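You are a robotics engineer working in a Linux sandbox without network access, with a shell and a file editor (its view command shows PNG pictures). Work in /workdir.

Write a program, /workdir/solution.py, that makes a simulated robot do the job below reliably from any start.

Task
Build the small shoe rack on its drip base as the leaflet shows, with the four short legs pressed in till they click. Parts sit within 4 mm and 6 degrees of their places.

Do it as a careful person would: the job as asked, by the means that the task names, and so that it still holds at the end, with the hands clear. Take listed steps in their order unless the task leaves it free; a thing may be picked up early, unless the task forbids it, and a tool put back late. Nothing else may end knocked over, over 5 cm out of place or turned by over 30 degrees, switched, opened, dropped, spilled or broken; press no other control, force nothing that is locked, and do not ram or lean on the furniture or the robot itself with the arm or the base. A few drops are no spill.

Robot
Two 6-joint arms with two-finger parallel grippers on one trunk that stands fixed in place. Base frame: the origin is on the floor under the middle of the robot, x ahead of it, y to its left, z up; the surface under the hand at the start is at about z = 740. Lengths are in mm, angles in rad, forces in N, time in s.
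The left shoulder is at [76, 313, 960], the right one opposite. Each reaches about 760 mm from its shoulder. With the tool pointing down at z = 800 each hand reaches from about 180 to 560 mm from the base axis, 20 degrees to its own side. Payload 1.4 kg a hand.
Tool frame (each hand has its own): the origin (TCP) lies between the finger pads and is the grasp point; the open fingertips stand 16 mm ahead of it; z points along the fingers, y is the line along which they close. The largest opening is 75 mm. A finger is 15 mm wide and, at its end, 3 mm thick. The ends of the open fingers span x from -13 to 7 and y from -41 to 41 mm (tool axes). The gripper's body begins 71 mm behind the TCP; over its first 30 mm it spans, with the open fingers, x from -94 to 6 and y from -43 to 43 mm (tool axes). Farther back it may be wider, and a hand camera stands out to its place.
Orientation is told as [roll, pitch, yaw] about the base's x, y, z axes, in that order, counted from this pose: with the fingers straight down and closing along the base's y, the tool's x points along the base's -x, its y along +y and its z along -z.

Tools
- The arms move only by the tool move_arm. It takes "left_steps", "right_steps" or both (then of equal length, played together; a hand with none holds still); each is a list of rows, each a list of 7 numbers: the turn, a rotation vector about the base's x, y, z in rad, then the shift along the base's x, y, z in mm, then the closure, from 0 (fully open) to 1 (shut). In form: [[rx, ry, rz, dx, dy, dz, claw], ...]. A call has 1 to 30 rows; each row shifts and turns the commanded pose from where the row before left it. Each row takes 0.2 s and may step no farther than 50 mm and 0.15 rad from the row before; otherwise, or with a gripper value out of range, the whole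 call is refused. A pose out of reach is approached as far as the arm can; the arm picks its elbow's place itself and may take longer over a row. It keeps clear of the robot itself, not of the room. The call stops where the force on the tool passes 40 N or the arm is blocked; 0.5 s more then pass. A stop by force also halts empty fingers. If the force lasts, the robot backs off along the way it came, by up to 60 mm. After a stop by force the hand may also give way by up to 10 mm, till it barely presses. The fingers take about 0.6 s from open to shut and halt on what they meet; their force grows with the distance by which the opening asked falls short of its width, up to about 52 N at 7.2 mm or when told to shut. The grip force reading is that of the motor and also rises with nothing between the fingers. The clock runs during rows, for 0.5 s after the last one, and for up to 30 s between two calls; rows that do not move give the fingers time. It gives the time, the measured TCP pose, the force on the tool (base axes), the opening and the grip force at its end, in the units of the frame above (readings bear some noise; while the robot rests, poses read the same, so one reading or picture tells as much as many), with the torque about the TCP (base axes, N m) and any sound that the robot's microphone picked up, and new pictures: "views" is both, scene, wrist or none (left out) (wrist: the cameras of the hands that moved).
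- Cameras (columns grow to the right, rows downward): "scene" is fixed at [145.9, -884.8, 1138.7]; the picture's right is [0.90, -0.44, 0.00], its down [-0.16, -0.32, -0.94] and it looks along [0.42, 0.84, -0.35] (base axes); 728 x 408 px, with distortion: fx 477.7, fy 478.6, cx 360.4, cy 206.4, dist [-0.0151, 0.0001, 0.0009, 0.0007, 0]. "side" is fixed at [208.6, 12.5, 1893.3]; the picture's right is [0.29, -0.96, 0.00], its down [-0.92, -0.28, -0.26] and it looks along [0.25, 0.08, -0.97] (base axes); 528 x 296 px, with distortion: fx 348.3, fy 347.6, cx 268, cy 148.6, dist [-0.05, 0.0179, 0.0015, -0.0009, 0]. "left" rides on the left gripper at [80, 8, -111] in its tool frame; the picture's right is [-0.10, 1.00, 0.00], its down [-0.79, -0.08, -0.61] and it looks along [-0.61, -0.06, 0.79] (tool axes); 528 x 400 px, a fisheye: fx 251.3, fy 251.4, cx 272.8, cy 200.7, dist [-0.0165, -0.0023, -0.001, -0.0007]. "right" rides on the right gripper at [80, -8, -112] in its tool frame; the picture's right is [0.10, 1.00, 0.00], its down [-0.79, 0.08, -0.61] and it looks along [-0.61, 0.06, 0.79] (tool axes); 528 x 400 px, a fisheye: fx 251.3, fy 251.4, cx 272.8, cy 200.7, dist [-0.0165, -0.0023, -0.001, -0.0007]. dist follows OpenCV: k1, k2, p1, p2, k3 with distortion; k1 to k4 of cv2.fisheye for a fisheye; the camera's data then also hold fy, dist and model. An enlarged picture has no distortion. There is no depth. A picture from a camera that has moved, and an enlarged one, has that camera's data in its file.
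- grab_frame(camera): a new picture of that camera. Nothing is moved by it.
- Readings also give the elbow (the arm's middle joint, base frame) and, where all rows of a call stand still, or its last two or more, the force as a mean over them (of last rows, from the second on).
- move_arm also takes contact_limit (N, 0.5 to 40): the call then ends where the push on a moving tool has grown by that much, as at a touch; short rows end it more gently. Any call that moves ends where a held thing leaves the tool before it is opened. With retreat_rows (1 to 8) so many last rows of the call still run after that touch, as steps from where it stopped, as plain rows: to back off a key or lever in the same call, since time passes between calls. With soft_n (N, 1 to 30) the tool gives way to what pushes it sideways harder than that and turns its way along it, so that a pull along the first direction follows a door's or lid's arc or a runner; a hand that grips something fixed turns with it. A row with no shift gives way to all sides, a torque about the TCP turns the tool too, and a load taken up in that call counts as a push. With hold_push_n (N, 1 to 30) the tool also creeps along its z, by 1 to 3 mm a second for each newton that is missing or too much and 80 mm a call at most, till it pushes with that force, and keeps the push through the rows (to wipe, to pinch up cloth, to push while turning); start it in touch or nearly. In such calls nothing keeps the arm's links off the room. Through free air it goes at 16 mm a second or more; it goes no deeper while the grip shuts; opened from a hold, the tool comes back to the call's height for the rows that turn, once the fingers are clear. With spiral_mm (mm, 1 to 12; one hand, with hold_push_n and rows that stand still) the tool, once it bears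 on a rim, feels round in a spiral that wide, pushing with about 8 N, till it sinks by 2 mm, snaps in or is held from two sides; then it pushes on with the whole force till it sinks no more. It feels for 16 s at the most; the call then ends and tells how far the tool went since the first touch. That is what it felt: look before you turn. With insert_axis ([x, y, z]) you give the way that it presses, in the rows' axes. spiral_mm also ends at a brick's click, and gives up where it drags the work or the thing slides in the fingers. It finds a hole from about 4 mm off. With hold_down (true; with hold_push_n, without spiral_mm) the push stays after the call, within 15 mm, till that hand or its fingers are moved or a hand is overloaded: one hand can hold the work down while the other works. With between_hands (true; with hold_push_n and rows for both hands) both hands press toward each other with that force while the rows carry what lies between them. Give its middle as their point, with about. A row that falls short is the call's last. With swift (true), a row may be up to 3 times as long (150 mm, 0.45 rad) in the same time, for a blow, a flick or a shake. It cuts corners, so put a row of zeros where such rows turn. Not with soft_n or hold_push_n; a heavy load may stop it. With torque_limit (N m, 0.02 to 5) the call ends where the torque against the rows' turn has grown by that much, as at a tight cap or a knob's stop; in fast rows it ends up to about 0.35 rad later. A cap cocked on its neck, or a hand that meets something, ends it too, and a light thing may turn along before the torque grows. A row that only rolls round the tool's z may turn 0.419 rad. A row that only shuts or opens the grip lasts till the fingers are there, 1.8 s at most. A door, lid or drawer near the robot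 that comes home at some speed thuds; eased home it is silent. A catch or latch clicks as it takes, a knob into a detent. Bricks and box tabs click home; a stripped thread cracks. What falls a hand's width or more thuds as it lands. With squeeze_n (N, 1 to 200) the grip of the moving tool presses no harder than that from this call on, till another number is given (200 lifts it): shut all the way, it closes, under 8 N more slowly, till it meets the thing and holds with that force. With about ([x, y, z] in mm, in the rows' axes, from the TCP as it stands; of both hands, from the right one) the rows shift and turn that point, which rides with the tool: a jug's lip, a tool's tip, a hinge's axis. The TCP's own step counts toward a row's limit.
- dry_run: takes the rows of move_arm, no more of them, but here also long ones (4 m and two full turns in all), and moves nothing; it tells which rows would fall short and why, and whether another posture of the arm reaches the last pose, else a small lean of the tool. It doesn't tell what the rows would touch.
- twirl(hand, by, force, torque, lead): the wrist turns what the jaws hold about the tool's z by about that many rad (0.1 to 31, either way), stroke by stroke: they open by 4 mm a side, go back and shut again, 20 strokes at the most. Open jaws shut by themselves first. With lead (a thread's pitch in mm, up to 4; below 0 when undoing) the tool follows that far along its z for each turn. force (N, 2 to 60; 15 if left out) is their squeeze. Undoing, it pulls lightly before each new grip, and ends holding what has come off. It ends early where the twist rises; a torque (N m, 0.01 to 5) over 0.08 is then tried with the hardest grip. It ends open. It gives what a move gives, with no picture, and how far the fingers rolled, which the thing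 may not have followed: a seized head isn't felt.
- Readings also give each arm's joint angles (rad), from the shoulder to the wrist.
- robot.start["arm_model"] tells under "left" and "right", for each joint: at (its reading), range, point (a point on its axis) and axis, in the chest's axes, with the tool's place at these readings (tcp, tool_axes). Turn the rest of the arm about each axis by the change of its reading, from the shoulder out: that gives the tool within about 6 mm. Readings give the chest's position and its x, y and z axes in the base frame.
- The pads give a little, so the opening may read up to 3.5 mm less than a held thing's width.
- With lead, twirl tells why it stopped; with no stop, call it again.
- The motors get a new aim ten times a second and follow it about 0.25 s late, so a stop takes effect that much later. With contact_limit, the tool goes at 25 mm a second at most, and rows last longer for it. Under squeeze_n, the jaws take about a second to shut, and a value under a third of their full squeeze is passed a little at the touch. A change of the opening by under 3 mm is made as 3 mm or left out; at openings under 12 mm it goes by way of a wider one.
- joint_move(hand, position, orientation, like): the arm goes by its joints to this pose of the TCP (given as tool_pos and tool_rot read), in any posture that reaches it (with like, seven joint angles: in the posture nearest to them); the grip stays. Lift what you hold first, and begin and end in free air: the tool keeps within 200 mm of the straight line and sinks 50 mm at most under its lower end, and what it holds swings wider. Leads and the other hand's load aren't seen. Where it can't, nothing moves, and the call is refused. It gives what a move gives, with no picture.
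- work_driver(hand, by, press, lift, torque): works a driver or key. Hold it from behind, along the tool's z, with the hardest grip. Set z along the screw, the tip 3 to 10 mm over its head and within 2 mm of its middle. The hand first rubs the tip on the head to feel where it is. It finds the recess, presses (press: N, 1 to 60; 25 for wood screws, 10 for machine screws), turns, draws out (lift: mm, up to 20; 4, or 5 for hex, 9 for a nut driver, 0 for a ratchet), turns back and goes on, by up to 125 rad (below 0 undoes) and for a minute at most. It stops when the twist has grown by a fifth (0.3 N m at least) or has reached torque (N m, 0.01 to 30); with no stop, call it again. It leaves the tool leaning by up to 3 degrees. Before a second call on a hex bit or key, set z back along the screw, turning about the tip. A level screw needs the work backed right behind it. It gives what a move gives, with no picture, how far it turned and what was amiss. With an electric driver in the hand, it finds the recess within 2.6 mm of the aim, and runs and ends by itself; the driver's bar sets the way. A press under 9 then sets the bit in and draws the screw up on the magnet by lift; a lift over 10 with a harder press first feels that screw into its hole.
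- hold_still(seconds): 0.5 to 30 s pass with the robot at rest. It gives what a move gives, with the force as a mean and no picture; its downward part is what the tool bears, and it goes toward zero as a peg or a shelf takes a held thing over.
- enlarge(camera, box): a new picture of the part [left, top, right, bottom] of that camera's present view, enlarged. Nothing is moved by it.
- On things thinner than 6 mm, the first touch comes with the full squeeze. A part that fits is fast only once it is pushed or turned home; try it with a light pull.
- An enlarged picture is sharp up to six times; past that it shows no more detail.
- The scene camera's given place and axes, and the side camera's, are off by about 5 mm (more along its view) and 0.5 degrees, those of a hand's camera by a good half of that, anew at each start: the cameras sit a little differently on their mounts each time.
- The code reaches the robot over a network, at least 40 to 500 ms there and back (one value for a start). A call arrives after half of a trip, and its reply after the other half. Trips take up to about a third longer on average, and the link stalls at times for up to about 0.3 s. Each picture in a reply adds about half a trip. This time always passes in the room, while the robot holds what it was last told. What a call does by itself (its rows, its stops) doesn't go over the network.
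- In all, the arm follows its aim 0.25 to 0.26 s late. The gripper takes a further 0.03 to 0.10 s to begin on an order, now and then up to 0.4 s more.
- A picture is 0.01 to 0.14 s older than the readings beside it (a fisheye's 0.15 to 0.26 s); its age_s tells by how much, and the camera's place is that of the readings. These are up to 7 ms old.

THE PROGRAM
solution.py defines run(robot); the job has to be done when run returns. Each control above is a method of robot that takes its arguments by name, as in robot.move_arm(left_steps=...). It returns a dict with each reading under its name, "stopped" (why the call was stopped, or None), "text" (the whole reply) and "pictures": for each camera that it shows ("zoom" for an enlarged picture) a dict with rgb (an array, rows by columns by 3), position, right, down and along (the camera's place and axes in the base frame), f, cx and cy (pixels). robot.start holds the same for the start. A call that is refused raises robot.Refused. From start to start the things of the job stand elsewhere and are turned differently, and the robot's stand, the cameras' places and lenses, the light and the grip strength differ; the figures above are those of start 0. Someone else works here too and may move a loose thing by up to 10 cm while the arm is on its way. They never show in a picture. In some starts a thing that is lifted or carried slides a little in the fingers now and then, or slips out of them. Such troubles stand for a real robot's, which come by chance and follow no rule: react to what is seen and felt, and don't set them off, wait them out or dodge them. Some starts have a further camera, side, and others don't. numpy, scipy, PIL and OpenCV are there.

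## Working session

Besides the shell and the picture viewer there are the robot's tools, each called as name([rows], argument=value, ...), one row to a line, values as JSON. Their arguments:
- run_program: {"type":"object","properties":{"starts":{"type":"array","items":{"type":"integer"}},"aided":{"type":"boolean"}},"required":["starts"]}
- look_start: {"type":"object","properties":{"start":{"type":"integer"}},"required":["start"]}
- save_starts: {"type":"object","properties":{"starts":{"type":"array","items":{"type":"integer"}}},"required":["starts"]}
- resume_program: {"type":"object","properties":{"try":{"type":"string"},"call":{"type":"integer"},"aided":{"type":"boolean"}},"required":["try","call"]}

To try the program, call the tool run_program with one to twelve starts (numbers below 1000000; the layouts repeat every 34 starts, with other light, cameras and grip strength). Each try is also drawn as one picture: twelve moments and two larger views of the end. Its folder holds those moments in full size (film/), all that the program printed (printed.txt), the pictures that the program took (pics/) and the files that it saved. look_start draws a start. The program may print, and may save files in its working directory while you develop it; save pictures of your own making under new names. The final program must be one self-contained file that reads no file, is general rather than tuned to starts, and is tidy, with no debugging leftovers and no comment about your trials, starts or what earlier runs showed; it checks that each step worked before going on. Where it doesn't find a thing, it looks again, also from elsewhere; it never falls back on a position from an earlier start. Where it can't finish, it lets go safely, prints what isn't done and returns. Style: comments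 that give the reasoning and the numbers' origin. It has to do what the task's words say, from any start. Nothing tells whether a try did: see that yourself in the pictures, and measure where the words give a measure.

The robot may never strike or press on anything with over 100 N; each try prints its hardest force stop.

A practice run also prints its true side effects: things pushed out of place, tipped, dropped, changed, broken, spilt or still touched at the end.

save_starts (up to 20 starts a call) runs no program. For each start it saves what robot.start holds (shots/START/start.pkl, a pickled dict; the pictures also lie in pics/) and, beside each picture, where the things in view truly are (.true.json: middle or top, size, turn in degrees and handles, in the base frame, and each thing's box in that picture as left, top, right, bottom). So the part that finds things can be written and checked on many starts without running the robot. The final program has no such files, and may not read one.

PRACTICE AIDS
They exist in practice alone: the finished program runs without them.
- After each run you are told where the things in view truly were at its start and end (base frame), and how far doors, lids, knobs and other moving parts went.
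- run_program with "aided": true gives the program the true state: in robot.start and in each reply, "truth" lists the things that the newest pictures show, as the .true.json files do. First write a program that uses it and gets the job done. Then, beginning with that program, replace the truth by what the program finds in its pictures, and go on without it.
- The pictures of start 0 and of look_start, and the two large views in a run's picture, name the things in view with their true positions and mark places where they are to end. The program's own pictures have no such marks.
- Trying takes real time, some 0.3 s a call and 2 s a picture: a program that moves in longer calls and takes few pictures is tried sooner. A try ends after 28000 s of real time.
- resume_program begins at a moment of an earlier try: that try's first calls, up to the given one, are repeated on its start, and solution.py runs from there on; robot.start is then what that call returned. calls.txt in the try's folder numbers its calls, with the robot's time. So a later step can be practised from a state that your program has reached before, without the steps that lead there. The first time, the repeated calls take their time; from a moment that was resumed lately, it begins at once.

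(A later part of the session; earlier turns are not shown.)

```bash
cd /workdir && cat src/a_geom.py src/b_shapes.py
```

```text
import itertools
import cv2
import numpy as np
from scipy.sparse.csgraph import dijkstra
from scipy.spatial.distance import cdist
from scipy.spatial.transform import Rotation

# ------------------------------------------------------------------------------------------------
# Poses: 4 x 4 matrices, in mm and rad. A twist is a small change: [shift, turn] in a thing's axes.
# ------------------------------------------------------------------------------------------------
DEG = np.pi / 180
EX, EY, EZ = np.eye(3)
DOWN = np.diag([-1.0, 1.0, -1.0])  # the tool's axes with the fingers straight down
TABLE = 740.0                      # height of the table top, from the robot's description


def rot_x(a):
    return np.array([[1, 0, 0], [0, np.cos(a), -np.sin(a)], [0, np.sin(a), np.cos(a)]])


def rot_y(a):
    return np.array([[np.cos(a), 0, np.sin(a)], [0, 1, 0], [-np.sin(a), 0, np.cos(a)]])


def rot_z(a):
    return np.array([[np.cos(a), -np.sin(a), 0], [np.sin(a), np.cos(a), 0], [0, 0, 1]])


def turn(vector):
    return Rotation.from_rotvec(np.array(vector, float)).as_matrix()


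def turn_vector(R):
    return Rotation.from_matrix(R).as_rotvec()


def pose(R=None, p=None):
    T = np.eye(4)
    if R is not None:
        T[:3, :3] = R
    if p is not None:
        T[:3, 3] = p
    return T


def shift(x, y, z):
    return pose(p=[x, y, z])


def on_table(x, y, yaw):
    return pose(rot_z(yaw), [x, y, TABLE])


def inv(T):
    return pose(T[:3, :3].T, -T[:3, :3].T @ T[:3, 3])


def apply(T, points):
    return np.asarray(points, float) @ T[:3, :3].T + T[:3, 3]


def twist(v):
    return pose(turn(v[3:]), v[:3])


def untwist(T):
    return np.r_[T[:3, 3], turn_vector(T[:3, :3])]


def moved(T, v):
    """Poses shifted by v[:3] and turned by v[3:] about their own origins, both in the robot's axes."""
    T = T.copy()
    T[..., :3, :3] = turn(v[..., 3:]) @ T[..., :3, :3]
    T[..., :3, 3] += v[..., :3]
    return T


def way(A, B):
    """The v for which moved(A, v) is B."""
    return np.r_[B[:3, 3] - A[:3, 3], turn_vector(B[:3, :3] @ A[:3, :3].T)]


def raised(T, height):
    return shift(0, 0, height) @ T


def norm(v):
    return np.linalg.norm(v, axis=-1)


def unit(v):
    v = np.asarray(v, float)
    return v / (norm(v)[..., None] + 1e-12)


def yaw_of(T):
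    return np.arctan2(T[1, 0], T[0, 0])


def wrap(a, period=2 * np.pi):
    return (a + period / 2) % period - period / 2


def spread(x, y, z, rx, ry, rz):
    """Standard deviations of a twist, given in mm and degrees. A zero holds that part fixed."""
    return np.array([x, y, z, rx * DEG, ry * DEG, rz * DEG])


def aim(yaw, tilt, roll=0.0):
    """Tool axes: the fingers lean by tilt toward the heading yaw, and by roll across it."""
    return rot_z(yaw) @ rot_y(-tilt) @ rot_x(roll) @ DOWN


# ------------------------------------------------------------------------------------------------
# The arm. Link lengths and ranges are those of robot.start["arm_model"]. Joint order here: yaw,
# shoulder, elbow, wrist pitch, wrist yaw, roll, with the same signs on both arms.
# ------------------------------------------------------------------------------------------------
SIDE = {"left": 1, "right": -1}
UPPER_ARM, FOREARM, FOREARM_RISE = 264.0, np.hypot(245, 60), np.arctan2(60, 245)
JOINT_AXES = 2, 1, 1, 1, 0, 2
JOINT_LOW = np.array([-2.58, -1.536, FOREARM_RISE + 0.25, -1.536, -1.536, -2.059])  # elbow kept bent
JOINT_HIGH = np.array([2.58, 2.059, 3.054, 1.536, 1.536, 2.059])


def arm_foot(side):
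    return np.array([60.0, 300.0 * SIDE[side], 960.0])


def arm_frames(q, side):
    """Frames of the six joints and, last, of the tool, for one set of joint angles or a stack."""
    places = arm_foot(side), [20, 0, 0], [0, 0, UPPER_ARM], [245, 0, 60], [0, 0, -74], [0, 0, 0]
    angles, links = q - np.array([0, 0, 1, 1, 0, 0]) * np.pi / 2, []
    for k, (place, axis) in enumerate(zip(places, JOINT_AXES)):
        link, i, j = np.tile(shift(*place), angles.shape[:-1] + (1, 1)), (axis + 1) % 3, (axis + 2) % 3
        link[..., i, i] = link[..., j, j] = np.cos(angles[..., k])
        link[..., j, i], link[..., i, j] = np.sin(angles[..., k]), -np.sin(angles[..., k])
        links.append(link)
    return list(itertools.accumulate(links + [pose(DOWN, [-44, 0, -166.3])], np.matmul))


def jacobian(frames):
    """The tool's shift and turn (rows) for one rad of each joint (columns)."""
    axes = np.stack([F[..., :3, k] for F, k in zip(frames, JOINT_AXES)], -1)
    levers = np.stack([frames[-1][..., :3, 3] - F[..., :3, 3] for F in frames[:6]], -1)
    return np.concatenate([np.cross(axes, levers, axis=-2), axes], -2)


def forward(q, side):
    return arm_frames(q, side)[-1]


def inverse(T, side):
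    """Joint angles for one tool pose or a stack of them. Out of reach, the elbow comes out straight."""
    x, z = T[..., :3, 0], T[..., :3, 2]
    wrist = T[..., :3, 3] - 166.3 * z - 44 * x - arm_foot(side)
    yaw = np.arctan2(wrist[..., 1], wrist[..., 0])
    c, s = np.cos(yaw), np.sin(yaw)
    z_out, z_across = c * z[..., 0] + s * z[..., 1], c * z[..., 1] - s * z[..., 0]
    x_out, x_across = c * x[..., 0] + s * x[..., 1], c * x[..., 1] - s * x[..., 0]
    wrist_yaw = np.arcsin(np.clip(z_across, -1, 1))
    pitch = np.arctan2(-z_out, -z[..., 2])
    cp, sp = np.cos(pitch), np.sin(pitch)
    roll = np.arctan2(-np.cos(wrist_yaw) * x_across - np.sin(wrist_yaw) * (sp * x_out + cp * x[..., 2]),
                      sp * x[..., 2] - cp * x_out)
    out, up = np.hypot(wrist[..., 0], wrist[..., 1]) - 20 + 74 * sp, wrist[..., 2] + 74 * cp
    bend = np.arccos(np.clip((out**2 + up**2 - UPPER_ARM**2 - FOREARM**2) / (2 * UPPER_ARM * FOREARM), -1, 1))
    shoulder = np.arctan2(out, up) - np.arctan2(FOREARM * np.sin(bend), UPPER_ARM + FOREARM * np.cos(bend))
    elbow = bend + FOREARM_RISE
    return np.stack([yaw, shoulder, elbow, pitch + np.pi - shoulder - elbow, wrist_yaw, roll], -1)


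def read_pose(reply, side):
    roll, pitch, yaw = reply[side + "_tool_rot"]
    return pose(rot_z(yaw) @ rot_y(pitch) @ rot_x(roll) @ DOWN, reply[side + "_tool_pos"])


# ------------------------------------------------------------------------------------------------
# Shapes. Overall sizes are the parts' stated ones; the details were measured in enlarged pictures.
# ------------------------------------------------------------------------------------------------
SOCKET_X, SOCKET_Y = 155.0, 70.0   # sockets of the base, from its middle; bars and handles span 2 x 70
BOSS_TOP = 28.0
LEG, POST, PEG_R = 60.0, 130.0, 6.0
BAR_HEIGHT, POCKET_FLOOR, POCKET_PITCH = 44.0, 24.0, 40.0
ROD, ROD_R, ROD_PITCH = 317.0, 5.0, 38.0
HOOP_TOP, HOOP_R, HOOP_BEND, HOOP_PEG = 67.0, 7.3, 20.0, 24.0
HOLDER_TOP, HOLDER_FLOOR = 22.0, 6.0
HOLDER_ROWS = {"leg": -90.0, "post": 90.0, "handle": (-35.0, 30.0)}


class Shape:
    """A thing as sample points on its edges (to fit pictures) and as solids (to hide and to hit).

    A sample holds: place, direction of the edge, radius (0 for a sharp edge; else the place lies on
    the axis of a tube and the sign picks one of its two outlines), length in mm, weight.
    """

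    def __init__(self):
        self.edges, self.tubes, self.boxes = np.zeros((0, 9)), np.zeros((0, 7)), np.zeros((0, 2, 3))

    def _add(self, places, directions, radius, length, weight):
        n = len(places)
        rows = np.c_[places, np.broadcast_to(directions, (n, 3)), np.tile([radius, length, weight], (n, 1))]
        self.edges = np.r_[self.edges, rows]

    def line(self, a, b, n, weight=1.0, radius=0.0):
        a, b = np.array(a, float), np.array(b, float)
        self._add(a + np.outer((np.arange(n) + 0.5) / n, b - a), unit(b - a), radius, norm(b - a) / n, weight)

    def ring(self, middle, radius, n, weight=1.0, axes=(EX, EY)):
        t = np.arange(n) * 2 * np.pi / n
        self._add(np.array(middle) + radius * np.c_[np.cos(t), np.sin(t)] @ axes,
                  np.c_[-np.sin(t), np.cos(t)] @ axes, 0, 2 * np.pi * radius / n, weight)

    def tube(self, a, b, radius, n, weight=1.0, short=0.0):
        """The solid ends `short` before b, so that it doesn't hide the mouth of a socket there."""
        for sign in (1, -1):
            self.line(a, b, n, weight, sign * radius)
        self.tubes = np.r_[self.tubes, [np.r_[a, b - short * unit(np.subtract(b, a)), radius]]]

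    def box(self, a, b):
        self.boxes = np.r_[self.boxes, [[np.minimum(a, b), np.maximum(a, b)]]]

    def finish(self, balls=()):
        """Adds the bounds, and balls (x, y, z, radius) that stand for the thing while it is carried."""
        ends = self.tubes[:, :6].reshape(-1, 2, 3)
        pad = self.tubes[:, None, 6:] * np.sqrt(1 - unit(ends[:, 1:] - ends[:, :1]) ** 2)
        corners = np.r_[ends - pad, ends + pad, self.boxes].reshape(-1, 3)
        self.low, self.high = corners.min(0), corners.max(0)
        self.balls = np.array([np.r_[a + (b - a) * along / norm(b - a), r] for (a, b), r in zip(ends, self.tubes[:, 6])
                               for along in np.linspace(min(r, norm(b - a) / 2), max(norm(b - a) - r, norm(b - a) / 2),
                                                        1 + int(norm(b - a) / 12))] + list(balls))
        return self

    def outline(self, eye):
        """The samples' places as seen from eye: a tube's outline depends on the line of sight."""
        place, along, radius = self.edges[:, :3], self.edges[:, 3:6], self.edges[:, 6:7]
        out = eye - place
        out -= along * (out * along).sum(1, keepdims=True)
        sine = np.minimum(abs(radius) / (norm(out)[:, None] + 1e-9), 1)
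        out = unit(out)
        return place + abs(radius) * sine * out + radius * np.sqrt(1 - sine**2) * np.cross(along, out)

    def hides(self, eye, points, skin=0.3):
        """Which points lie behind the solids, shrunk by skin so that they don't hide their own edges."""
        hidden = np.zeros(len(points), bool)
        reach, rays = norm(points - eye) - 0.8, unit(points - eye) + 1e-9
        a, b = (self.low - eye) / rays, (self.high - eye) / rays
        near = np.maximum(np.minimum(a, b).max(1), 0) < np.minimum(np.maximum(a, b).min(1), reach)
        reach, rays = reach[near, None], rays[near]
        a, b = (self.boxes[:, 0] + skin - eye) / rays[:, None], (self.boxes[:, 1] - skin - eye) / rays[:, None]
        hit = (np.maximum(np.minimum(a, b).max(2), 0) < np.minimum(np.maximum(a, b).min(2), reach)).any(1)
        axis, start = self.tubes[:, 3:6] - self.tubes[:, :3], eye - self.tubes[:, :3]
        length, axis = norm(axis), unit(axis)
        height, slope = (start * axis).sum(1), rays @ axis.T
        A, B = 1 - slope**2 + 1e-9, rays @ start.T - height * slope
        root = B * B - A * ((start**2).sum(1) - height**2 - (self.tubes[:, 6] - skin) ** 2)
        root = np.sqrt(np.maximum(root, 0))
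        a, b = (skin - height) / slope, (length - skin - height) / slope
        enter, leave = np.maximum((-B - root) / A, np.minimum(a, b)), np.minimum((root - B) / A, np.maximum(a, b))
        hidden[near] = hit | (np.maximum(enter, 0) < np.minimum(leave, reach)).any(1)
        return hidden

    def distance(self, points):
        """Distance of each point from the solids; below zero inside."""
        q = np.maximum(self.boxes[:, 0] - points[:, None], points[:, None] - self.boxes[:, 1])
        to_boxes = norm(np.maximum(q, 0)) + np.minimum(q.max(2), 0)
        axis, start = self.tubes[:, 3:6] - self.tubes[:, :3], points[:, None] - self.tubes[:, :3]
        length, height = norm(axis), (start * unit(axis)).sum(2)
        out = np.sqrt(np.maximum((start**2).sum(2) - height**2, 0)) - self.tubes[:, 6]
        over = np.maximum(-height, height - length)
        to_tubes = np.hypot(np.maximum(out, 0), np.maximum(over, 0)) + np.minimum(np.maximum(out, over), 0)
        return np.c_[to_boxes, to_tubes].min(1)


def base_shape(rim=14.0, wall=5.0, floor=8.0, inset=0.4, boss=12.0, hole=6.3, cone=7.9, sink=1.2):
    """Origin under the middle, x along the long side."""
    s, X, Y = Shape(), 180 - inset, 95 - inset
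    s.box([-X, -Y, 0], [X, Y, floor])
    for k in (-1, 1):
        s.box([-X, k * Y, 0], [X, k * (Y - wall), rim - 1])
        s.box([k * X, -Y, 0], [k * (X - wall), Y, rim - 1])
        for d, z, weight in ((0, inset, 1), (0, rim, 1), (wall, rim, 0.3)):
            s.line([d - X, k * (Y - d), z], [X - d, k * (Y - d), z], 44, weight)
            s.line([k * (X - d), d - Y, z], [k * (X - d), Y - d, z], 26, weight)
        for y in (-SOCKET_Y, SOCKET_Y):
            x = k * SOCKET_X
            s.tube([x, y, floor], [x, y, BOSS_TOP], boss, 5, 0.6, short=3)
            s.ring([x, y, BOSS_TOP], boss, 20, 0.8)
            s.ring([x, y, BOSS_TOP], cone, 14, 0.3)
            s.ring([x, y, BOSS_TOP - sink], hole, 14)
    return s.finish()


def bar_shape(tube=11.0, half=11.0, end=62.0, under=12.3, teeth=36.5, wall_top=35.0, wall=-5.7, gap=5.4,
              hole=6.6, sink=2.8, cone=9.3):
    """Origin under the middle, y along the bar; the three pockets open toward +x."""
    s, floor = Shape(), POCKET_FLOOR
    for y in (-SOCKET_Y, SOCKET_Y):
        s.tube([0, y, 0], [0, y, BAR_HEIGHT], tube, 12, short=4)
        s.ring([0, y, 0], tube, 20)
        s.ring([0, y, BAR_HEIGHT], tube, 20)
        s.ring([0, y, BAR_HEIGHT], cone, 14, 0.2)
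        s.ring([0, y, BAR_HEIGHT - sink], hole, 14, 0.8)
    s.box([-half, -end, under], [half, end, floor])
    s.box([-half, -end, floor], [wall, end, wall_top])
    for x, z in ((half, under), (-half, under), (-half, wall_top)):
        s.line([x, -end, z], [x, end, z], 26)
    sides = [-end]
    for y in (-POCKET_PITCH, 0, POCKET_PITCH):
        sides += [y - gap, y + gap]
        for x, z in ((half, floor), (wall, wall_top)):
            s.line([x, y - gap, z], [x, y + gap, z], 3, 0.6)
        for k in (-gap, gap):
            s.line([half, y + k, floor], [half, y + k, teeth - 2], 3, 0.5)
            s.line([half, y + k, teeth - 2], [wall, y + k, teeth - 2], 4, 0.5)
    sides.append(end)
    for a, b in zip(sides[::2], sides[1::2]):  # the teeth between the pockets, with 2 mm chamfers
        s.box([wall, a, floor], [half, b, teeth - 2])
        s.box([wall, a + 2, floor], [half, b - 2, teeth])
        s.line([half, a + 2, teeth], [half, b - 2, teeth], 5)
    return s.finish([[0, y, floor, 13] for y in np.linspace(-52, 52, 9)])


def peg_shape(length):
    """A leg or a post: origin at the lower end, z along it. Its ends have 1 mm chamfers."""
    s = Shape()
    s.tube([0, 0, 0.5], [0, 0, length - 0.5], PEG_R, int(length / 3))
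    for z in (0.5, length - 0.5):
        s.ring([0, 0, z], PEG_R - 0.1, 16)
    return s.finish()


def rod_shape():
    """Origin in the middle, y along it."""
    s = Shape()
    s.tube([0, -ROD / 2, 0], [0, ROD / 2, 0], ROD_R, 50)
    for k in (-1, 1):
        s.ring([0, k * (ROD / 2 - 0.4), 0], ROD_R - 0.1, 18, 1.5, axes=(EX, EZ))
    return s.finish()


def handle_shape():
    """Origin midway between the lower ends of its two pegs, y along the grip."""
    s, t = Shape(), np.linspace(0, np.pi / 2, 7)
    for k in (-1, 1):
        y = k * SOCKET_Y
        s.tube([0, y, 0.5], [0, y, HOOP_PEG], PEG_R, 8)
        s.ring([0, y, 0.5], PEG_R - 0.1, 14)
        s.ring([0, y, HOOP_PEG], HOOP_R, 10, 0.3)
        s.tube([0, y, HOOP_PEG], [0, y, HOOP_TOP - HOOP_BEND], HOOP_R, 7)
        bend = np.c_[0 * t, y - k * HOOP_BEND * (1 - np.cos(t)), HOOP_TOP - HOOP_BEND * (1 - np.sin(t))]
        for a, b in zip(bend, bend[1:]):
            s.tube(a, b, HOOP_R, 1)
    s.tube([0, HOOP_BEND - SOCKET_Y, HOOP_TOP], [0, SOCKET_Y - HOOP_BEND, HOOP_TOP], HOOP_R, 24)
    return s.finish()


def holder_shape(X=115.0, Y=95.0):
    """The wooden block with legs, handles and posts. Origin under the middle, +x toward the posts."""
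    s = Shape()
    s.box([-X, -Y, 0], [X, Y, HOLDER_TOP])
    for k in (-1, 1):
        for z, weight in ((0, 0.4), (HOLDER_TOP, 0.8)):
            s.line([-X, k * Y, z], [X, k * Y, z], 30, weight)
            s.line([k * X, -Y, z], [k * X, Y, z], 26, weight)
    return s.finish()


def block_shape(*boxes):
    """Room that the hands keep out of; it has no edges to fit."""
    s = Shape()
    for low, high in boxes:
        s.box(low, high)
    return s.finish()


# One finger as cross-sections in the tool's axes: z, least x, most x, thickness from the pad outward.
FINGER = np.array([[16.5, -1.8, 5.2, 3.45], [0, -17.5, 5.5, 6.2], [-11, -24.1, 6, 7.7], [-20, -29.7, 6, 11.35],
                   [-40, -43.4, 6, 19.7], [-55, -68, 6, 25.5], [-63, -88, 6, 28]])
# The camera in the tool's axes, as the start's pictures report it.
MOUNT = {"left": pose(turn([-0.4965, -0.5477, 1.6016]), [80.0, 7.8, -111.8]),
         "right": pose(turn([-0.5336, -0.4839, 1.4154]), [80.0, -7.8, -111.8])}


def finger_sections(z):
    return [np.interp(-z, -FINGER[:, 0], FINGER[:, k]) for k in (1, 2, 3)]


class HandShape(Shape):
    """The gripper at a given opening, in the tool's axes. Its edges are the fingers' outlines."""

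    def __init__(self, opening):
        super().__init__()
        self.half = opening / 2
        for k in (-1, 1):
            z, back, front, thick = FINGER[:5].T
            outer, inner = np.c_[front, k * (self.half + thick), z], np.c_[back, k * self.half + 0 * z, z]
            for chain in (outer, inner):
                for a, b in zip(chain, chain[1:]):
                    self.line(a, b, int(norm(b - a) / 2))
            self.line(outer[0], outer[0] * [1, 0, 1] + [0, k * self.half, 0], 4, 3)

    def hides(self, eye, points, skin=1.5):
        """Rays are tried against the cross-sections, grown by skin, and against the body behind them."""
        z = np.r_[np.arange(17.5, -62, -3.5), -64, -72, -82, -94, -104]
        back, front, thick = finger_sections(z)
        share = (z - eye[2]) / (points[:, 2:] - eye[2] + 1e-9)
        x, y = eye[0] + share * (points[:, :1] - eye[0]), abs(eye[1] + share * (points[:, 1:2] - eye[1]))
        finger = (x > back - skin) & (y > self.half - skin) & (y < self.half + thick + skin)
        body = (z < -63) & (x > -96) & (y < max(self.half + 30, 48))
        return ((finger | body) & (x < front + skin) & (share > 0) & (share < 1)).any(1)


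class Balls:
    """An arm as the other arm's camera sees it."""

    def __init__(self, balls):
        self.middles, self.radii = balls[:, :3], balls[:, 3] + 2.5  # closes the gaps between the balls

    def hides(self, eye, points):
        along = unit(points - eye) @ (self.middles - eye).T
        beside = ((self.middles - eye) ** 2).sum(1) - along**2
        return ((beside < self.radii**2) & (along > 0) & (along < norm(points - eye)[:, None] + self.radii)).any(1)


def hand_balls(opening):
    """The fingers, the gripper's body, the camera on its stick and the wrist as balls: x, y, z, radius."""
    balls = []
    for z in (13.5, 8, 2, -5, -13, -22, -33, -45, -56):
        back, front, thick = finger_sections(z)
        r = max(thick / 2, 3.0)
        for x in np.linspace(back + r, front - r, 2 if z > 0 else 3):
            balls += [[x, k * (opening + thick) / 2, z, r] for k in (-1, 1)]
    balls += [[-78, k * (opening / 2 + 14), -60, 13] for k in (-1, 1)]
    balls += [[x, y, -80, 19] for x in (-78, -44, -10) for y in (-32, 0, 32)]
    balls += [[x, 0, -122, 8] for x in (10, 30, 50, 66)] + [[87, k * 5, -120, 18] for k in (-1, 1)]
    return np.array(balls + [[-44, 0, -115, 38], [-44, 0, -166, 62]], float)


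UPPER_ARM_BALLS = np.array([[0, 0, 0, 55], [0, 0, 70, 42], [0, 0, 130, 42], [0, 0, 195, 42]], float)
FOREARM_BALLS = np.array([[0, 0, 0, 52], [60, 0, 55, 42], [120, 0, 60, 40], [180, 0, 60, 40], [245, 0, 60, 50]], float)
LINKS = len(UPPER_ARM_BALLS) + len(FOREARM_BALLS)
SHAPES = {"base": base_shape(), "bar": bar_shape(), "leg": peg_shape(LEG), "post": peg_shape(POST),
          "rod": rod_shape(), "handle": handle_shape(), "holder": holder_shape(),
          # the rods' rest: two notched cross-bars on a spine, with y along the rods
          "rest": block_shape(([-116, 98, 0], [116, 122, 19]), ([-116, -122, 0], [116, -98, 19]),
                              ([-12, -110, 0], [12, 110, 8])),
          # the leaflet leans back behind the holder; this is in the holder's axes
          "leaflet": block_shape(([160, -110, 0], [300, 200, 100]), ([190, -110, 0], [300, 200, 260]))}
WIDTH = {"base": 24.0, "bar": 22.0, "leg": 12.0, "post": 12.0, "rod": 10.0, "handle": 14.6}  # where they are gripped
```

```bash
cd /workdir && cat src/c_vision.py
```

```text
# ------------------------------------------------------------------------------------------------
# Seeing: the shapes' edges are fitted to the pictures' edges.
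# ------------------------------------------------------------------------------------------------
class Body:
    """A thing with a pose in its parent's axes (in the robot's, with no parent).

    Fits move `rel`, held toward `home` by the standard deviations in `sigma`.
    """

    def __init__(self, kind, shape=None, parent=None, rel=None, sigma=None):
        self.kind, self.shape, self.facing = kind, shape, 0.0  # how sure it is which way a bar faces
        self.put(parent, np.eye(4) if rel is None else rel, np.zeros(6) if sigma is None else sigma)

    def put(self, parent, rel, sigma):
        self.parent, self.rel, self.home, self.sigma = parent, rel.copy(), rel.copy(), sigma

    @property
    def pose(self):
        return self.rel if self.parent is None else self.parent.pose @ self.rel

    def chain(self):
        return [self] + ([] if self.parent is None else self.parent.chain())

    def corners(self):
        return apply(self.pose, list(itertools.product(*zip(self.shape.low, self.shape.high))))


def hidden(eye, points, bodies):
    result = np.zeros(len(points), bool)
    for body in bodies:
        back = inv(body.pose)
        result[~result] = body.shape.hides(apply(back, eye), apply(back, points[~result]))
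    return result


class View:
    """One picture, the body that stands for its camera, and the bodies that may hide things from it."""
    NOISE = 1.2   # grey levels per pixel: weaker slopes are grain
    CLEAR = 4.0   # a slope of this size counts as half a sure edge

    def __init__(self, picture, eye, screens=list):
        self.lens, self.eye, self.screens = picture, eye, screens
        self.image = cv2.GaussianBlur(picture["rgb"].astype(np.float32), (0, 0), 0.7)
        self.model = picture.get("model")
        self.focal = np.array([picture["f"], picture.get("fy", picture["f"])])
        self.middle = np.array([picture["cx"], picture["cy"]])
        self.size = np.array(self.image.shape[1::-1])
        self.maps = {}

    def pixels(self, c):
        """Pixel places of points given in the camera's axes."""
        if self.model == "fisheye":
            off = np.hypot(c[..., 0], c[..., 1]) + 1e-9
            angle = np.arctan2(off, c[..., 2])
            flat = c[..., :2] * (angle * np.polyval(np.r_[self.lens["dist"][::-1], 1], angle**2) / off)[..., None]
        else:
            flat = c[..., :2] / np.maximum(c[..., 2:], 1e-3)
        return flat * self.focal + self.middle

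    def rays(self, pixels):
        flat = (pixels - self.middle) / self.focal
        if self.model != "fisheye":
            return unit(np.c_[flat, np.ones(len(flat))])
        angle = bent = norm(flat) + 1e-9
        for _ in range(5):
            angle = bent / np.polyval(np.r_[self.lens["dist"][::-1], 1], angle**2)
        return np.c_[flat * (np.sin(angle) / bent)[:, None], np.cos(angle)]

    def shows(self, c, pixels, border=3):
        inside = ((pixels > border) & (pixels < self.size - 1 - border)).all(-1) & (c[..., 2] > 10)
        if self.model == "fisheye":  # outside about 1.03 focal lengths the picture is black
            inside &= norm((pixels - self.middle) / self.focal) < 1.02
        return inside

    def sees(self, points, but=()):
        """Which of these points the picture shows. The bodies in `but` count as clear."""
        eye = self.eye.pose
        c = apply(inv(eye), points)
        seen = self.shows(c, self.pixels(c))
        seen[seen] = ~hidden(eye[:3, 3], points[seen], [b for b in self.screens() if b not in but])
        return seen

    def edges_across(self, pixels, normals, reach):
        """Offsets (px) and sureness of the clearest edges along each normal."""
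        steps = np.arange(-reach - 2, reach + 3)[None, :, None]
        line = pixels[:, None] + steps * normals[:, None]
        along = (normals[:, ::-1] * [-1, 1])[:, None]
        colour = np.mean([cv2.remap(self.image, (line + k * along).astype(np.float32), None, cv2.INTER_LINEAR,
                                    borderMode=cv2.BORDER_REPLICATE) for k in (-2, -1, 0, 1, 2)], 0)
        slope = norm(colour[:, 2:] - colour[:, :-2]) / 2
        a, b, c = slope[:, :-2], slope[:, 1:-1], slope[:, 2:]
        peak = np.where((b >= a) & (b > c), np.maximum(b - self.NOISE, 0), 0)
        offset = np.arange(-reach, reach + 1) + 0.5 * (a - c) / np.minimum(a - 2 * b + c, -1e-6)
        best = np.argsort(-peak, 1)[:, :3 + reach // 6]
        peak = np.take_along_axis(peak, best, 1)
        return np.take_along_axis(offset, best, 1) * (peak > 0), peak / (peak + self.CLEAR)

    def edge_score(self, pixels, normals, blur):
        """How much of an edge across these normals lies within about `blur` px of these places."""
        if blur not in self.maps:
            gx, gy = (cv2.Sobel(self.image, -1, *d, scale=1 / 8) for d in ((1, 0), (0, 1)))
            xx, xy, yy = (gx * gx).sum(2), (gx * gy).sum(2), (gy * gy).sum(2)
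            way, slope = 0.5 * np.arctan2(2 * xy, xx - yy), np.maximum(np.sqrt(xx + yy) - self.NOISE, 0)
            sure = slope / (slope + 2 * self.CLEAR)
            disc = cv2.getStructuringElement(cv2.MORPH_ELLIPSE, (2 * (blur // 2) + 1,) * 2)
            self.maps[blur] = np.array([cv2.GaussianBlur(cv2.dilate(
                sure * np.maximum(np.cos(2 * (way - k * np.pi / 8)), 0) ** 4, disc), (0, 0), blur / 2)
                for k in range(8)], np.float32)
        way = np.round(np.arctan2(normals[..., 1], normals[..., 0]) * 8 / np.pi).astype(int) % 8
        at = np.clip(pixels + 0.5, 0, self.size - 1).astype(int)
        return self.maps[blur][way, at[..., 1], at[..., 0]]


class Samples:
    """The edge samples of some bodies that a view should show, with all hidden ones left out."""

    def __init__(self, view, bodies):
        self.view, self.bodies = view, bodies
        eye, parts = view.eye.pose, []
        for body in bodies:
            T = body.pose
            place = body.shape.outline(apply(inv(T), eye[:3, 3]))
            parts.append(np.c_[apply(T, place), body.shape.edges[:, 3:6] @ T[:3, :3].T, place,
                               body.shape.edges[:, 7:], np.full(len(place), len(parts))])
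        rows = np.concatenate(parts)
        rows = rows[view.sees(rows[:, :3])]
        c = apply(inv(eye), rows[:, :3])
        self.local, self.owner, self.pixels = rows[:, 6:9], rows[:, 11].astype(int), view.pixels(c)
        along = (view.pixels(c + 0.05 * rows[:, 3:6] @ eye[:3, :3]) - self.pixels) / 0.05
        self.normals = unit(along)[:, ::-1] * [-1, 1]
        # Samples closer together than 5 px see the same piece of edge and share its weight.
        self.weight = rows[:, 10] * np.minimum(norm(along) * rows[:, 9] / 5, 1)

    def motion(self, free):
        """Pixel places now, and their change with the twists of the free bodies (n x 2 x 6 each)."""
        world = np.zeros((len(self.local), 3))
        for k, body in enumerate(self.bodies):
            world[self.owner == k] = apply(body.pose, self.local[self.owner == k])
        eye = self.view.eye.pose
        c = apply(inv(eye), world)
        pixels = self.view.pixels(c)
        by_shift = np.stack([self.view.pixels(c + 0.01 * row) - pixels for row in eye[:3, :3]], 2) / 0.01
        blocks = []
        for body in free:
            T = body.pose
            rides = np.array([body in b.chain() for b in self.bodies], float)[self.owner]
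            sign = (rides - (body in self.view.eye.chain()))[:, None, None]
            by_turn = np.cross((world - T[:3, 3])[:, None], by_shift)
            blocks.append(sign * np.concatenate([by_shift @ T[:3, :3], by_turn @ T[:3, :3]], 2) * body.sigma)
        return pixels, np.concatenate(blocks, 2)


def strain(free):
    """How far the bodies lie from their homes, in standard deviations."""
    return np.concatenate([untwist(inv(b.home) @ b.rel) / np.where(b.sigma > 0, b.sigma, np.inf) for b in free])


def nudge(free, step):
    for body, part in zip(free, step.reshape(-1, 6)):
        body.rel = body.rel @ twist(part * body.sigma)


def refine(sets, free, reach, widths):
    """Gauss-Newton steps that draw each sample to the edges near it, with a shrinking catch width (px).

    Returns the information matrix of the free twists, in units of their standard deviations.
    """
    found = []
    for s in sets:
        pixels = s.motion(free)[0]
        found.append((pixels, *s.view.edges_across(pixels, s.normals, reach)))
    for width in widths:
        H, g = np.eye(6 * len(free)), -strain(free)
        for s, (start, offset, sure) in zip(sets, found):
            pixels, J = s.motion(free)
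            J = (J * s.normals[:, :, None]).sum(1)
            miss = offset - ((pixels - start) * s.normals).sum(1)[:, None]
            pull = sure * np.exp(-0.5 * (miss / width) ** 2)
            total = pull.sum(1) + 0.05
            weight = s.weight * pull.max(1) / max(width, 1.0) ** 2
            H += J.T @ (J * weight[:, None])
            g += J.T @ (weight * (pull * miss).sum(1) / total)
        nudge(free, np.linalg.solve(H, g))
    return H


def agreement(sets, within=1.0):
    """For each body: the weight of its samples that lie on an edge, and the weight of all of them."""
    result = {}
    for s in sets:
        offset, sure = s.view.edges_across(s.motion(s.bodies[:1])[0], s.normals, 2)
        hit = (np.minimum(3 * sure, 1) * np.exp(-0.5 * (offset / within) ** 2)).max(1) * s.weight
        for k, body in enumerate(s.bodies):
            result[body] = result.get(body, 0) + np.array([hit[s.owner == k].sum(), s.weight[s.owner == k].sum()])
    return result


def tally(views, bodies):
    """The weight of all the bodies' samples that lie on an edge, and the weight of all of them."""
    return sum(agreement(samples(views, bodies)).values(), np.zeros(2))


def search(samples, free, tries=3, blur=3, limit=3.0):
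    """Starting points for a fit: the best places on a grid over the three ways in which the free
    bodies, within `limit` standard deviations, move the samples the most."""
    pixels, J = samples.motion(free)
    keep = np.argsort(-samples.weight * np.random.default_rng(0).random(len(pixels)))[:350]
    pixels, J, normals, weight = pixels[keep], J[keep], samples.normals[keep], samples.weight[keep]
    across = (J * normals[:, :, None]).sum(1) * np.sqrt(weight / weight.sum())[:, None]
    size, ways = np.linalg.svd(across, full_matrices=False)[1:]
    counts = np.minimum(np.ceil(limit * size[:3] / (0.6 * blur)), [20, 16, 6]).astype(int)
    grid = np.array(list(itertools.product(*(np.linspace(-limit, limit, 2 * n + 1) * (n > 0) for n in counts))))
    grid = grid[norm(grid) <= limit * 1.1]
    moves = (J @ ways[:3].T).astype(np.float32)
    score = np.concatenate([
        samples.view.edge_score(pixels + np.einsum("nij,gj->gni", moves, part), normals, blur) @ weight
        for part in np.array_split(grid, 1 + len(grid) // 1000)])
    score *= np.exp(-0.015 * (grid**2).sum(1))
    starts = []
    for _ in range(min(tries, len(grid))):
        best = grid[score.argmax()]
        starts.append(best @ ways[:3])
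        score[norm((grid - best) * size[:3]) < 1.5 * blur] = -1
    return starts


def scatter(sets, free, count=100, catch=5.0):
    """Parallel edges can hold a fit in a wrong place. This starts many fits at once, on a linear model,
    from places about `catch` px around the present one, and gives the step to the best of them."""
    rng, parts = np.random.default_rng(0), []
    for s in sets:
        pixels, J = s.motion(free)
        keep = np.argsort(-s.weight * rng.random(len(pixels)))[:400]
        offset, sure = s.view.edges_across(pixels[keep], s.normals[keep], 22)
        parts.append(((J * s.normals[:, :, None]).sum(1)[keep], offset, np.minimum(3 * sure, 1), s.weight[keep]))
    J, offset, sure, weight = (np.concatenate(part).astype(np.float32) for part in zip(*parts))
    now, one = strain(free), np.eye(6 * len(free))
    room = np.linalg.inv(one / 1.5**2 + J.T @ (J * weight[:, None]) / weight.sum() / catch**2)
    steps = rng.normal(size=(count, len(one))) @ np.linalg.cholesky(room).T * np.linspace(0, 1, count)[:, None] ** 0.3
    for width in (3.0, 2.2, 1.6, 1.2, 1.0, 1.0, None):
        miss = offset - (steps @ J.T).astype(np.float32)[..., None]
        pull = sure * np.exp(-0.5 * (miss / (width or 1.0)) ** 2)
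        hold = weight * pull.max(2)
        if width is None:
            return steps[np.argmax(hold.sum(1) - ((now + steps) ** 2).sum(1))]
        g = (hold * (pull * miss).sum(2) / (pull.sum(2) + 0.05)) @ J / width**2 - now - steps
        steps = steps + np.linalg.solve(one + (J.T * hold[:, None]) @ J / width**2, g[..., None])[..., 0]


def samples(views, bodies):
    return [s for s in (Samples(view, bodies) for view in views if bodies) if len(s.weight) > 5]


def merit(sets, free):
    return sum(hit for hit, _ in agreement(sets).values()) - (strain(free) ** 2).sum()


def locate(views, bodies, free, tries=3, blur=3, rounds=2):
    """Moves the free bodies so that the edges of `bodies` fit the views. Returns the information matrix."""
    seen = samples(views, bodies)
    if seen and tries:
        begin, results = [b.rel for b in free], []
        for start in [np.zeros(6 * len(free))] + search(max(seen, key=lambda s: s.weight.sum()), free, tries, blur):
            nudge(free, start)
            refine(seen, free, 2 * blur + 1, (blur, 0.8 * blur, 0.6 * blur, 0.4 * blur, 1.0))
            results.append((merit(seen, free), [b.rel for b in free]))
            for body, rel in zip(free, begin):
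                body.rel = rel
        for body, rel in zip(free, max(results, key=lambda r: r[0])[1]):
            body.rel = rel
        seen = samples(views, bodies)
    for _ in range(rounds if seen else 0):
        nudge(free, scatter(seen, free))
        refine(seen, free, 4, (1.5, 1.2))
    return refine(samples(views, bodies), free, 3, (1.2, 1.0, 0.8, 0.8))


# ------------------------------------------------------------------------------------------------
# Finding: a thing that stands anywhere on the table is first sought by its colour.
# ------------------------------------------------------------------------------------------------
STUFF = {"base": 0, "bar": 1, "handle": 1, "rod": 2}  # blue, black, steel; upright steel mirrors the wood
CELL = 4.0  # mm between the places that are tried


def stuff_map(view, stuff, but=()):
    """Whether each pixel looks like that stuff (+1) or not (-1); 0 where a known thing shows.

    Light and colour cast vary, so colours are taken as log ratios to the table's wood, the warmest stuff
    there. On that scale the base is 0.35 darker, black parts 1.1; grey is 0.5 cooler and the base 0.6.
    """
    eye, (width, height) = view.eye.pose, view.size
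    rays = view.rays(np.mgrid[1:height:3, 1:width:3][::-1].reshape(2, -1).T) @ eye[:3, :3].T
    floor = eye[:3, 3] + rays * (eye[2, 3] - TABLE - 1) / np.maximum(-rays[:, 2:], 0.05)
    free = view.sees(floor, but) & (rays[:, 2] < -0.05)
    colour = np.log(view.image + 6)
    bright, cool = colour.mean(2), colour[..., 2] - colour[..., 0]
    table = np.c_[bright[1::3, 1::3].ravel(), cool[1::3, 1::3].ravel()][free & (norm(floor[:, :2] - [560, 0]) < 480)]
    if len(table) < 100:
        return np.zeros((height, width), np.float32)
    wood = np.median(table[table[:, 1] < np.median(table[:, 1])], 0)
    black, grey = np.clip((wood[0] - bright - 0.4) / 0.4, 0, 1), np.clip((cool - wood[1] - 0.12) / 0.25, 0, 1)
    like = (grey * (1 - black / 2) * np.clip((wood[0] - bright + 0.2) / 0.2, 0, 1), black, grey * (1 - black))[stuff]
    free = cv2.resize(free.reshape(len(range(1, height, 3)), -1).astype(np.float32), (width, height))
    return ((2 * like - 1) * free).astype(np.float32)


def marks(bodies):
    """Points inside the bodies and just beside them, on a few levels: x, y, z, weight."""
    rng, rows = np.random.default_rng(0), []
    corners = np.concatenate([body.corners() for body in bodies])
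    points = rng.uniform(corners.min(0) - [18, 18, 0], corners.max(0) + [18, 18, 0], (12000, 3))

    def gaps():
        return np.min([b.shape.distance(apply(inv(b.pose), points)) for b in bodies], 0)

    points[:, 2] = rng.choice(np.percentile(points[gaps() < -2, 2], [20, 50, 80]), len(points))
    gap = gaps()
    for part, sign in ((points[gap < -2], 1), (points[(gap > 8) & (gap < 18)], -1)):
        chosen, apart = [], np.full(len(part), np.inf)
        for _ in range(40 + 10 * len(bodies)):  # evenly spread, so that the ends get their share
            chosen.append(part[apart.argmax()])
            apart = np.minimum(apart, norm(part - chosen[-1]))
        rows.append(np.c_[chosen, np.full(len(chosen), sign / len(chosen) / 2)])
    return np.concatenate(rows)


def scan(view, family, region, count):
    """The best shifts (within the region: least and most x, y) and turns for a thing that stands at the
    origin, with what stands in it. Returns (score, pose) pairs; a score of 1 means that every mark fits."""
    coloured = [b for b in family if b.kind in STUFF]
    if not coloured:
        return []
    points, votes = marks(coloured), stuff_map(view, STUFF[coloured[0].kind], family)
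    size = norm(points[:, :2]).max()
    pad, (n, m) = int(size / CELL) + 2, (np.ptp(region, axis=0) / CELL).astype(int)
    x, y = np.mgrid[-pad:n + pad, -pad:m + pad] * CELL + np.reshape(region[0], (2, 1, 1))
    planes, peaks = {}, []
    for z in set(points[:, 2]):
        c = apply(inv(view.eye.pose), np.stack([x, y, 0 * x + z], -1))
        planes[z] = cv2.remap(votes, view.pixels(c).astype(np.float32), None, cv2.INTER_LINEAR)
    for yaw in np.linspace(0, 2 * np.pi, 2 * int(np.pi * size / (1.6 * CELL)), endpoint=False):
        score = np.zeros((n, m), np.float32)
        for (i, j), p in zip(np.round(points[:, :3] @ rot_z(yaw)[:2].T / CELL).astype(int) + pad, points):
            cv2.scaleAdd(planes[p[2]][i:i + n, j:j + m], p[3], score, score)
        for i, j in np.argwhere((score > 0.3) & (score == cv2.dilate(score, np.ones((9, 9))))):
            peaks.append((score[i, j], x[i + pad, j + pad], y[i + pad, j + pad], yaw))
    peaks, best = np.array(sorted(peaks, reverse=True)).reshape(-1, 4), []
    while len(peaks) and len(best) < count:
        score, px, py, yaw = peaks[0]
        best.append((score, pose(rot_z(yaw), [px, py, 0])))
        turned = abs(wrap(peaks[:, 3] - yaw, 2 * np.pi if family[0].kind == "holder" else np.pi))
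        peaks = peaks[(norm(peaks[:, 1:3] - [px, py]) > 26) | (turned > 25 * DEG)]
    return best
```

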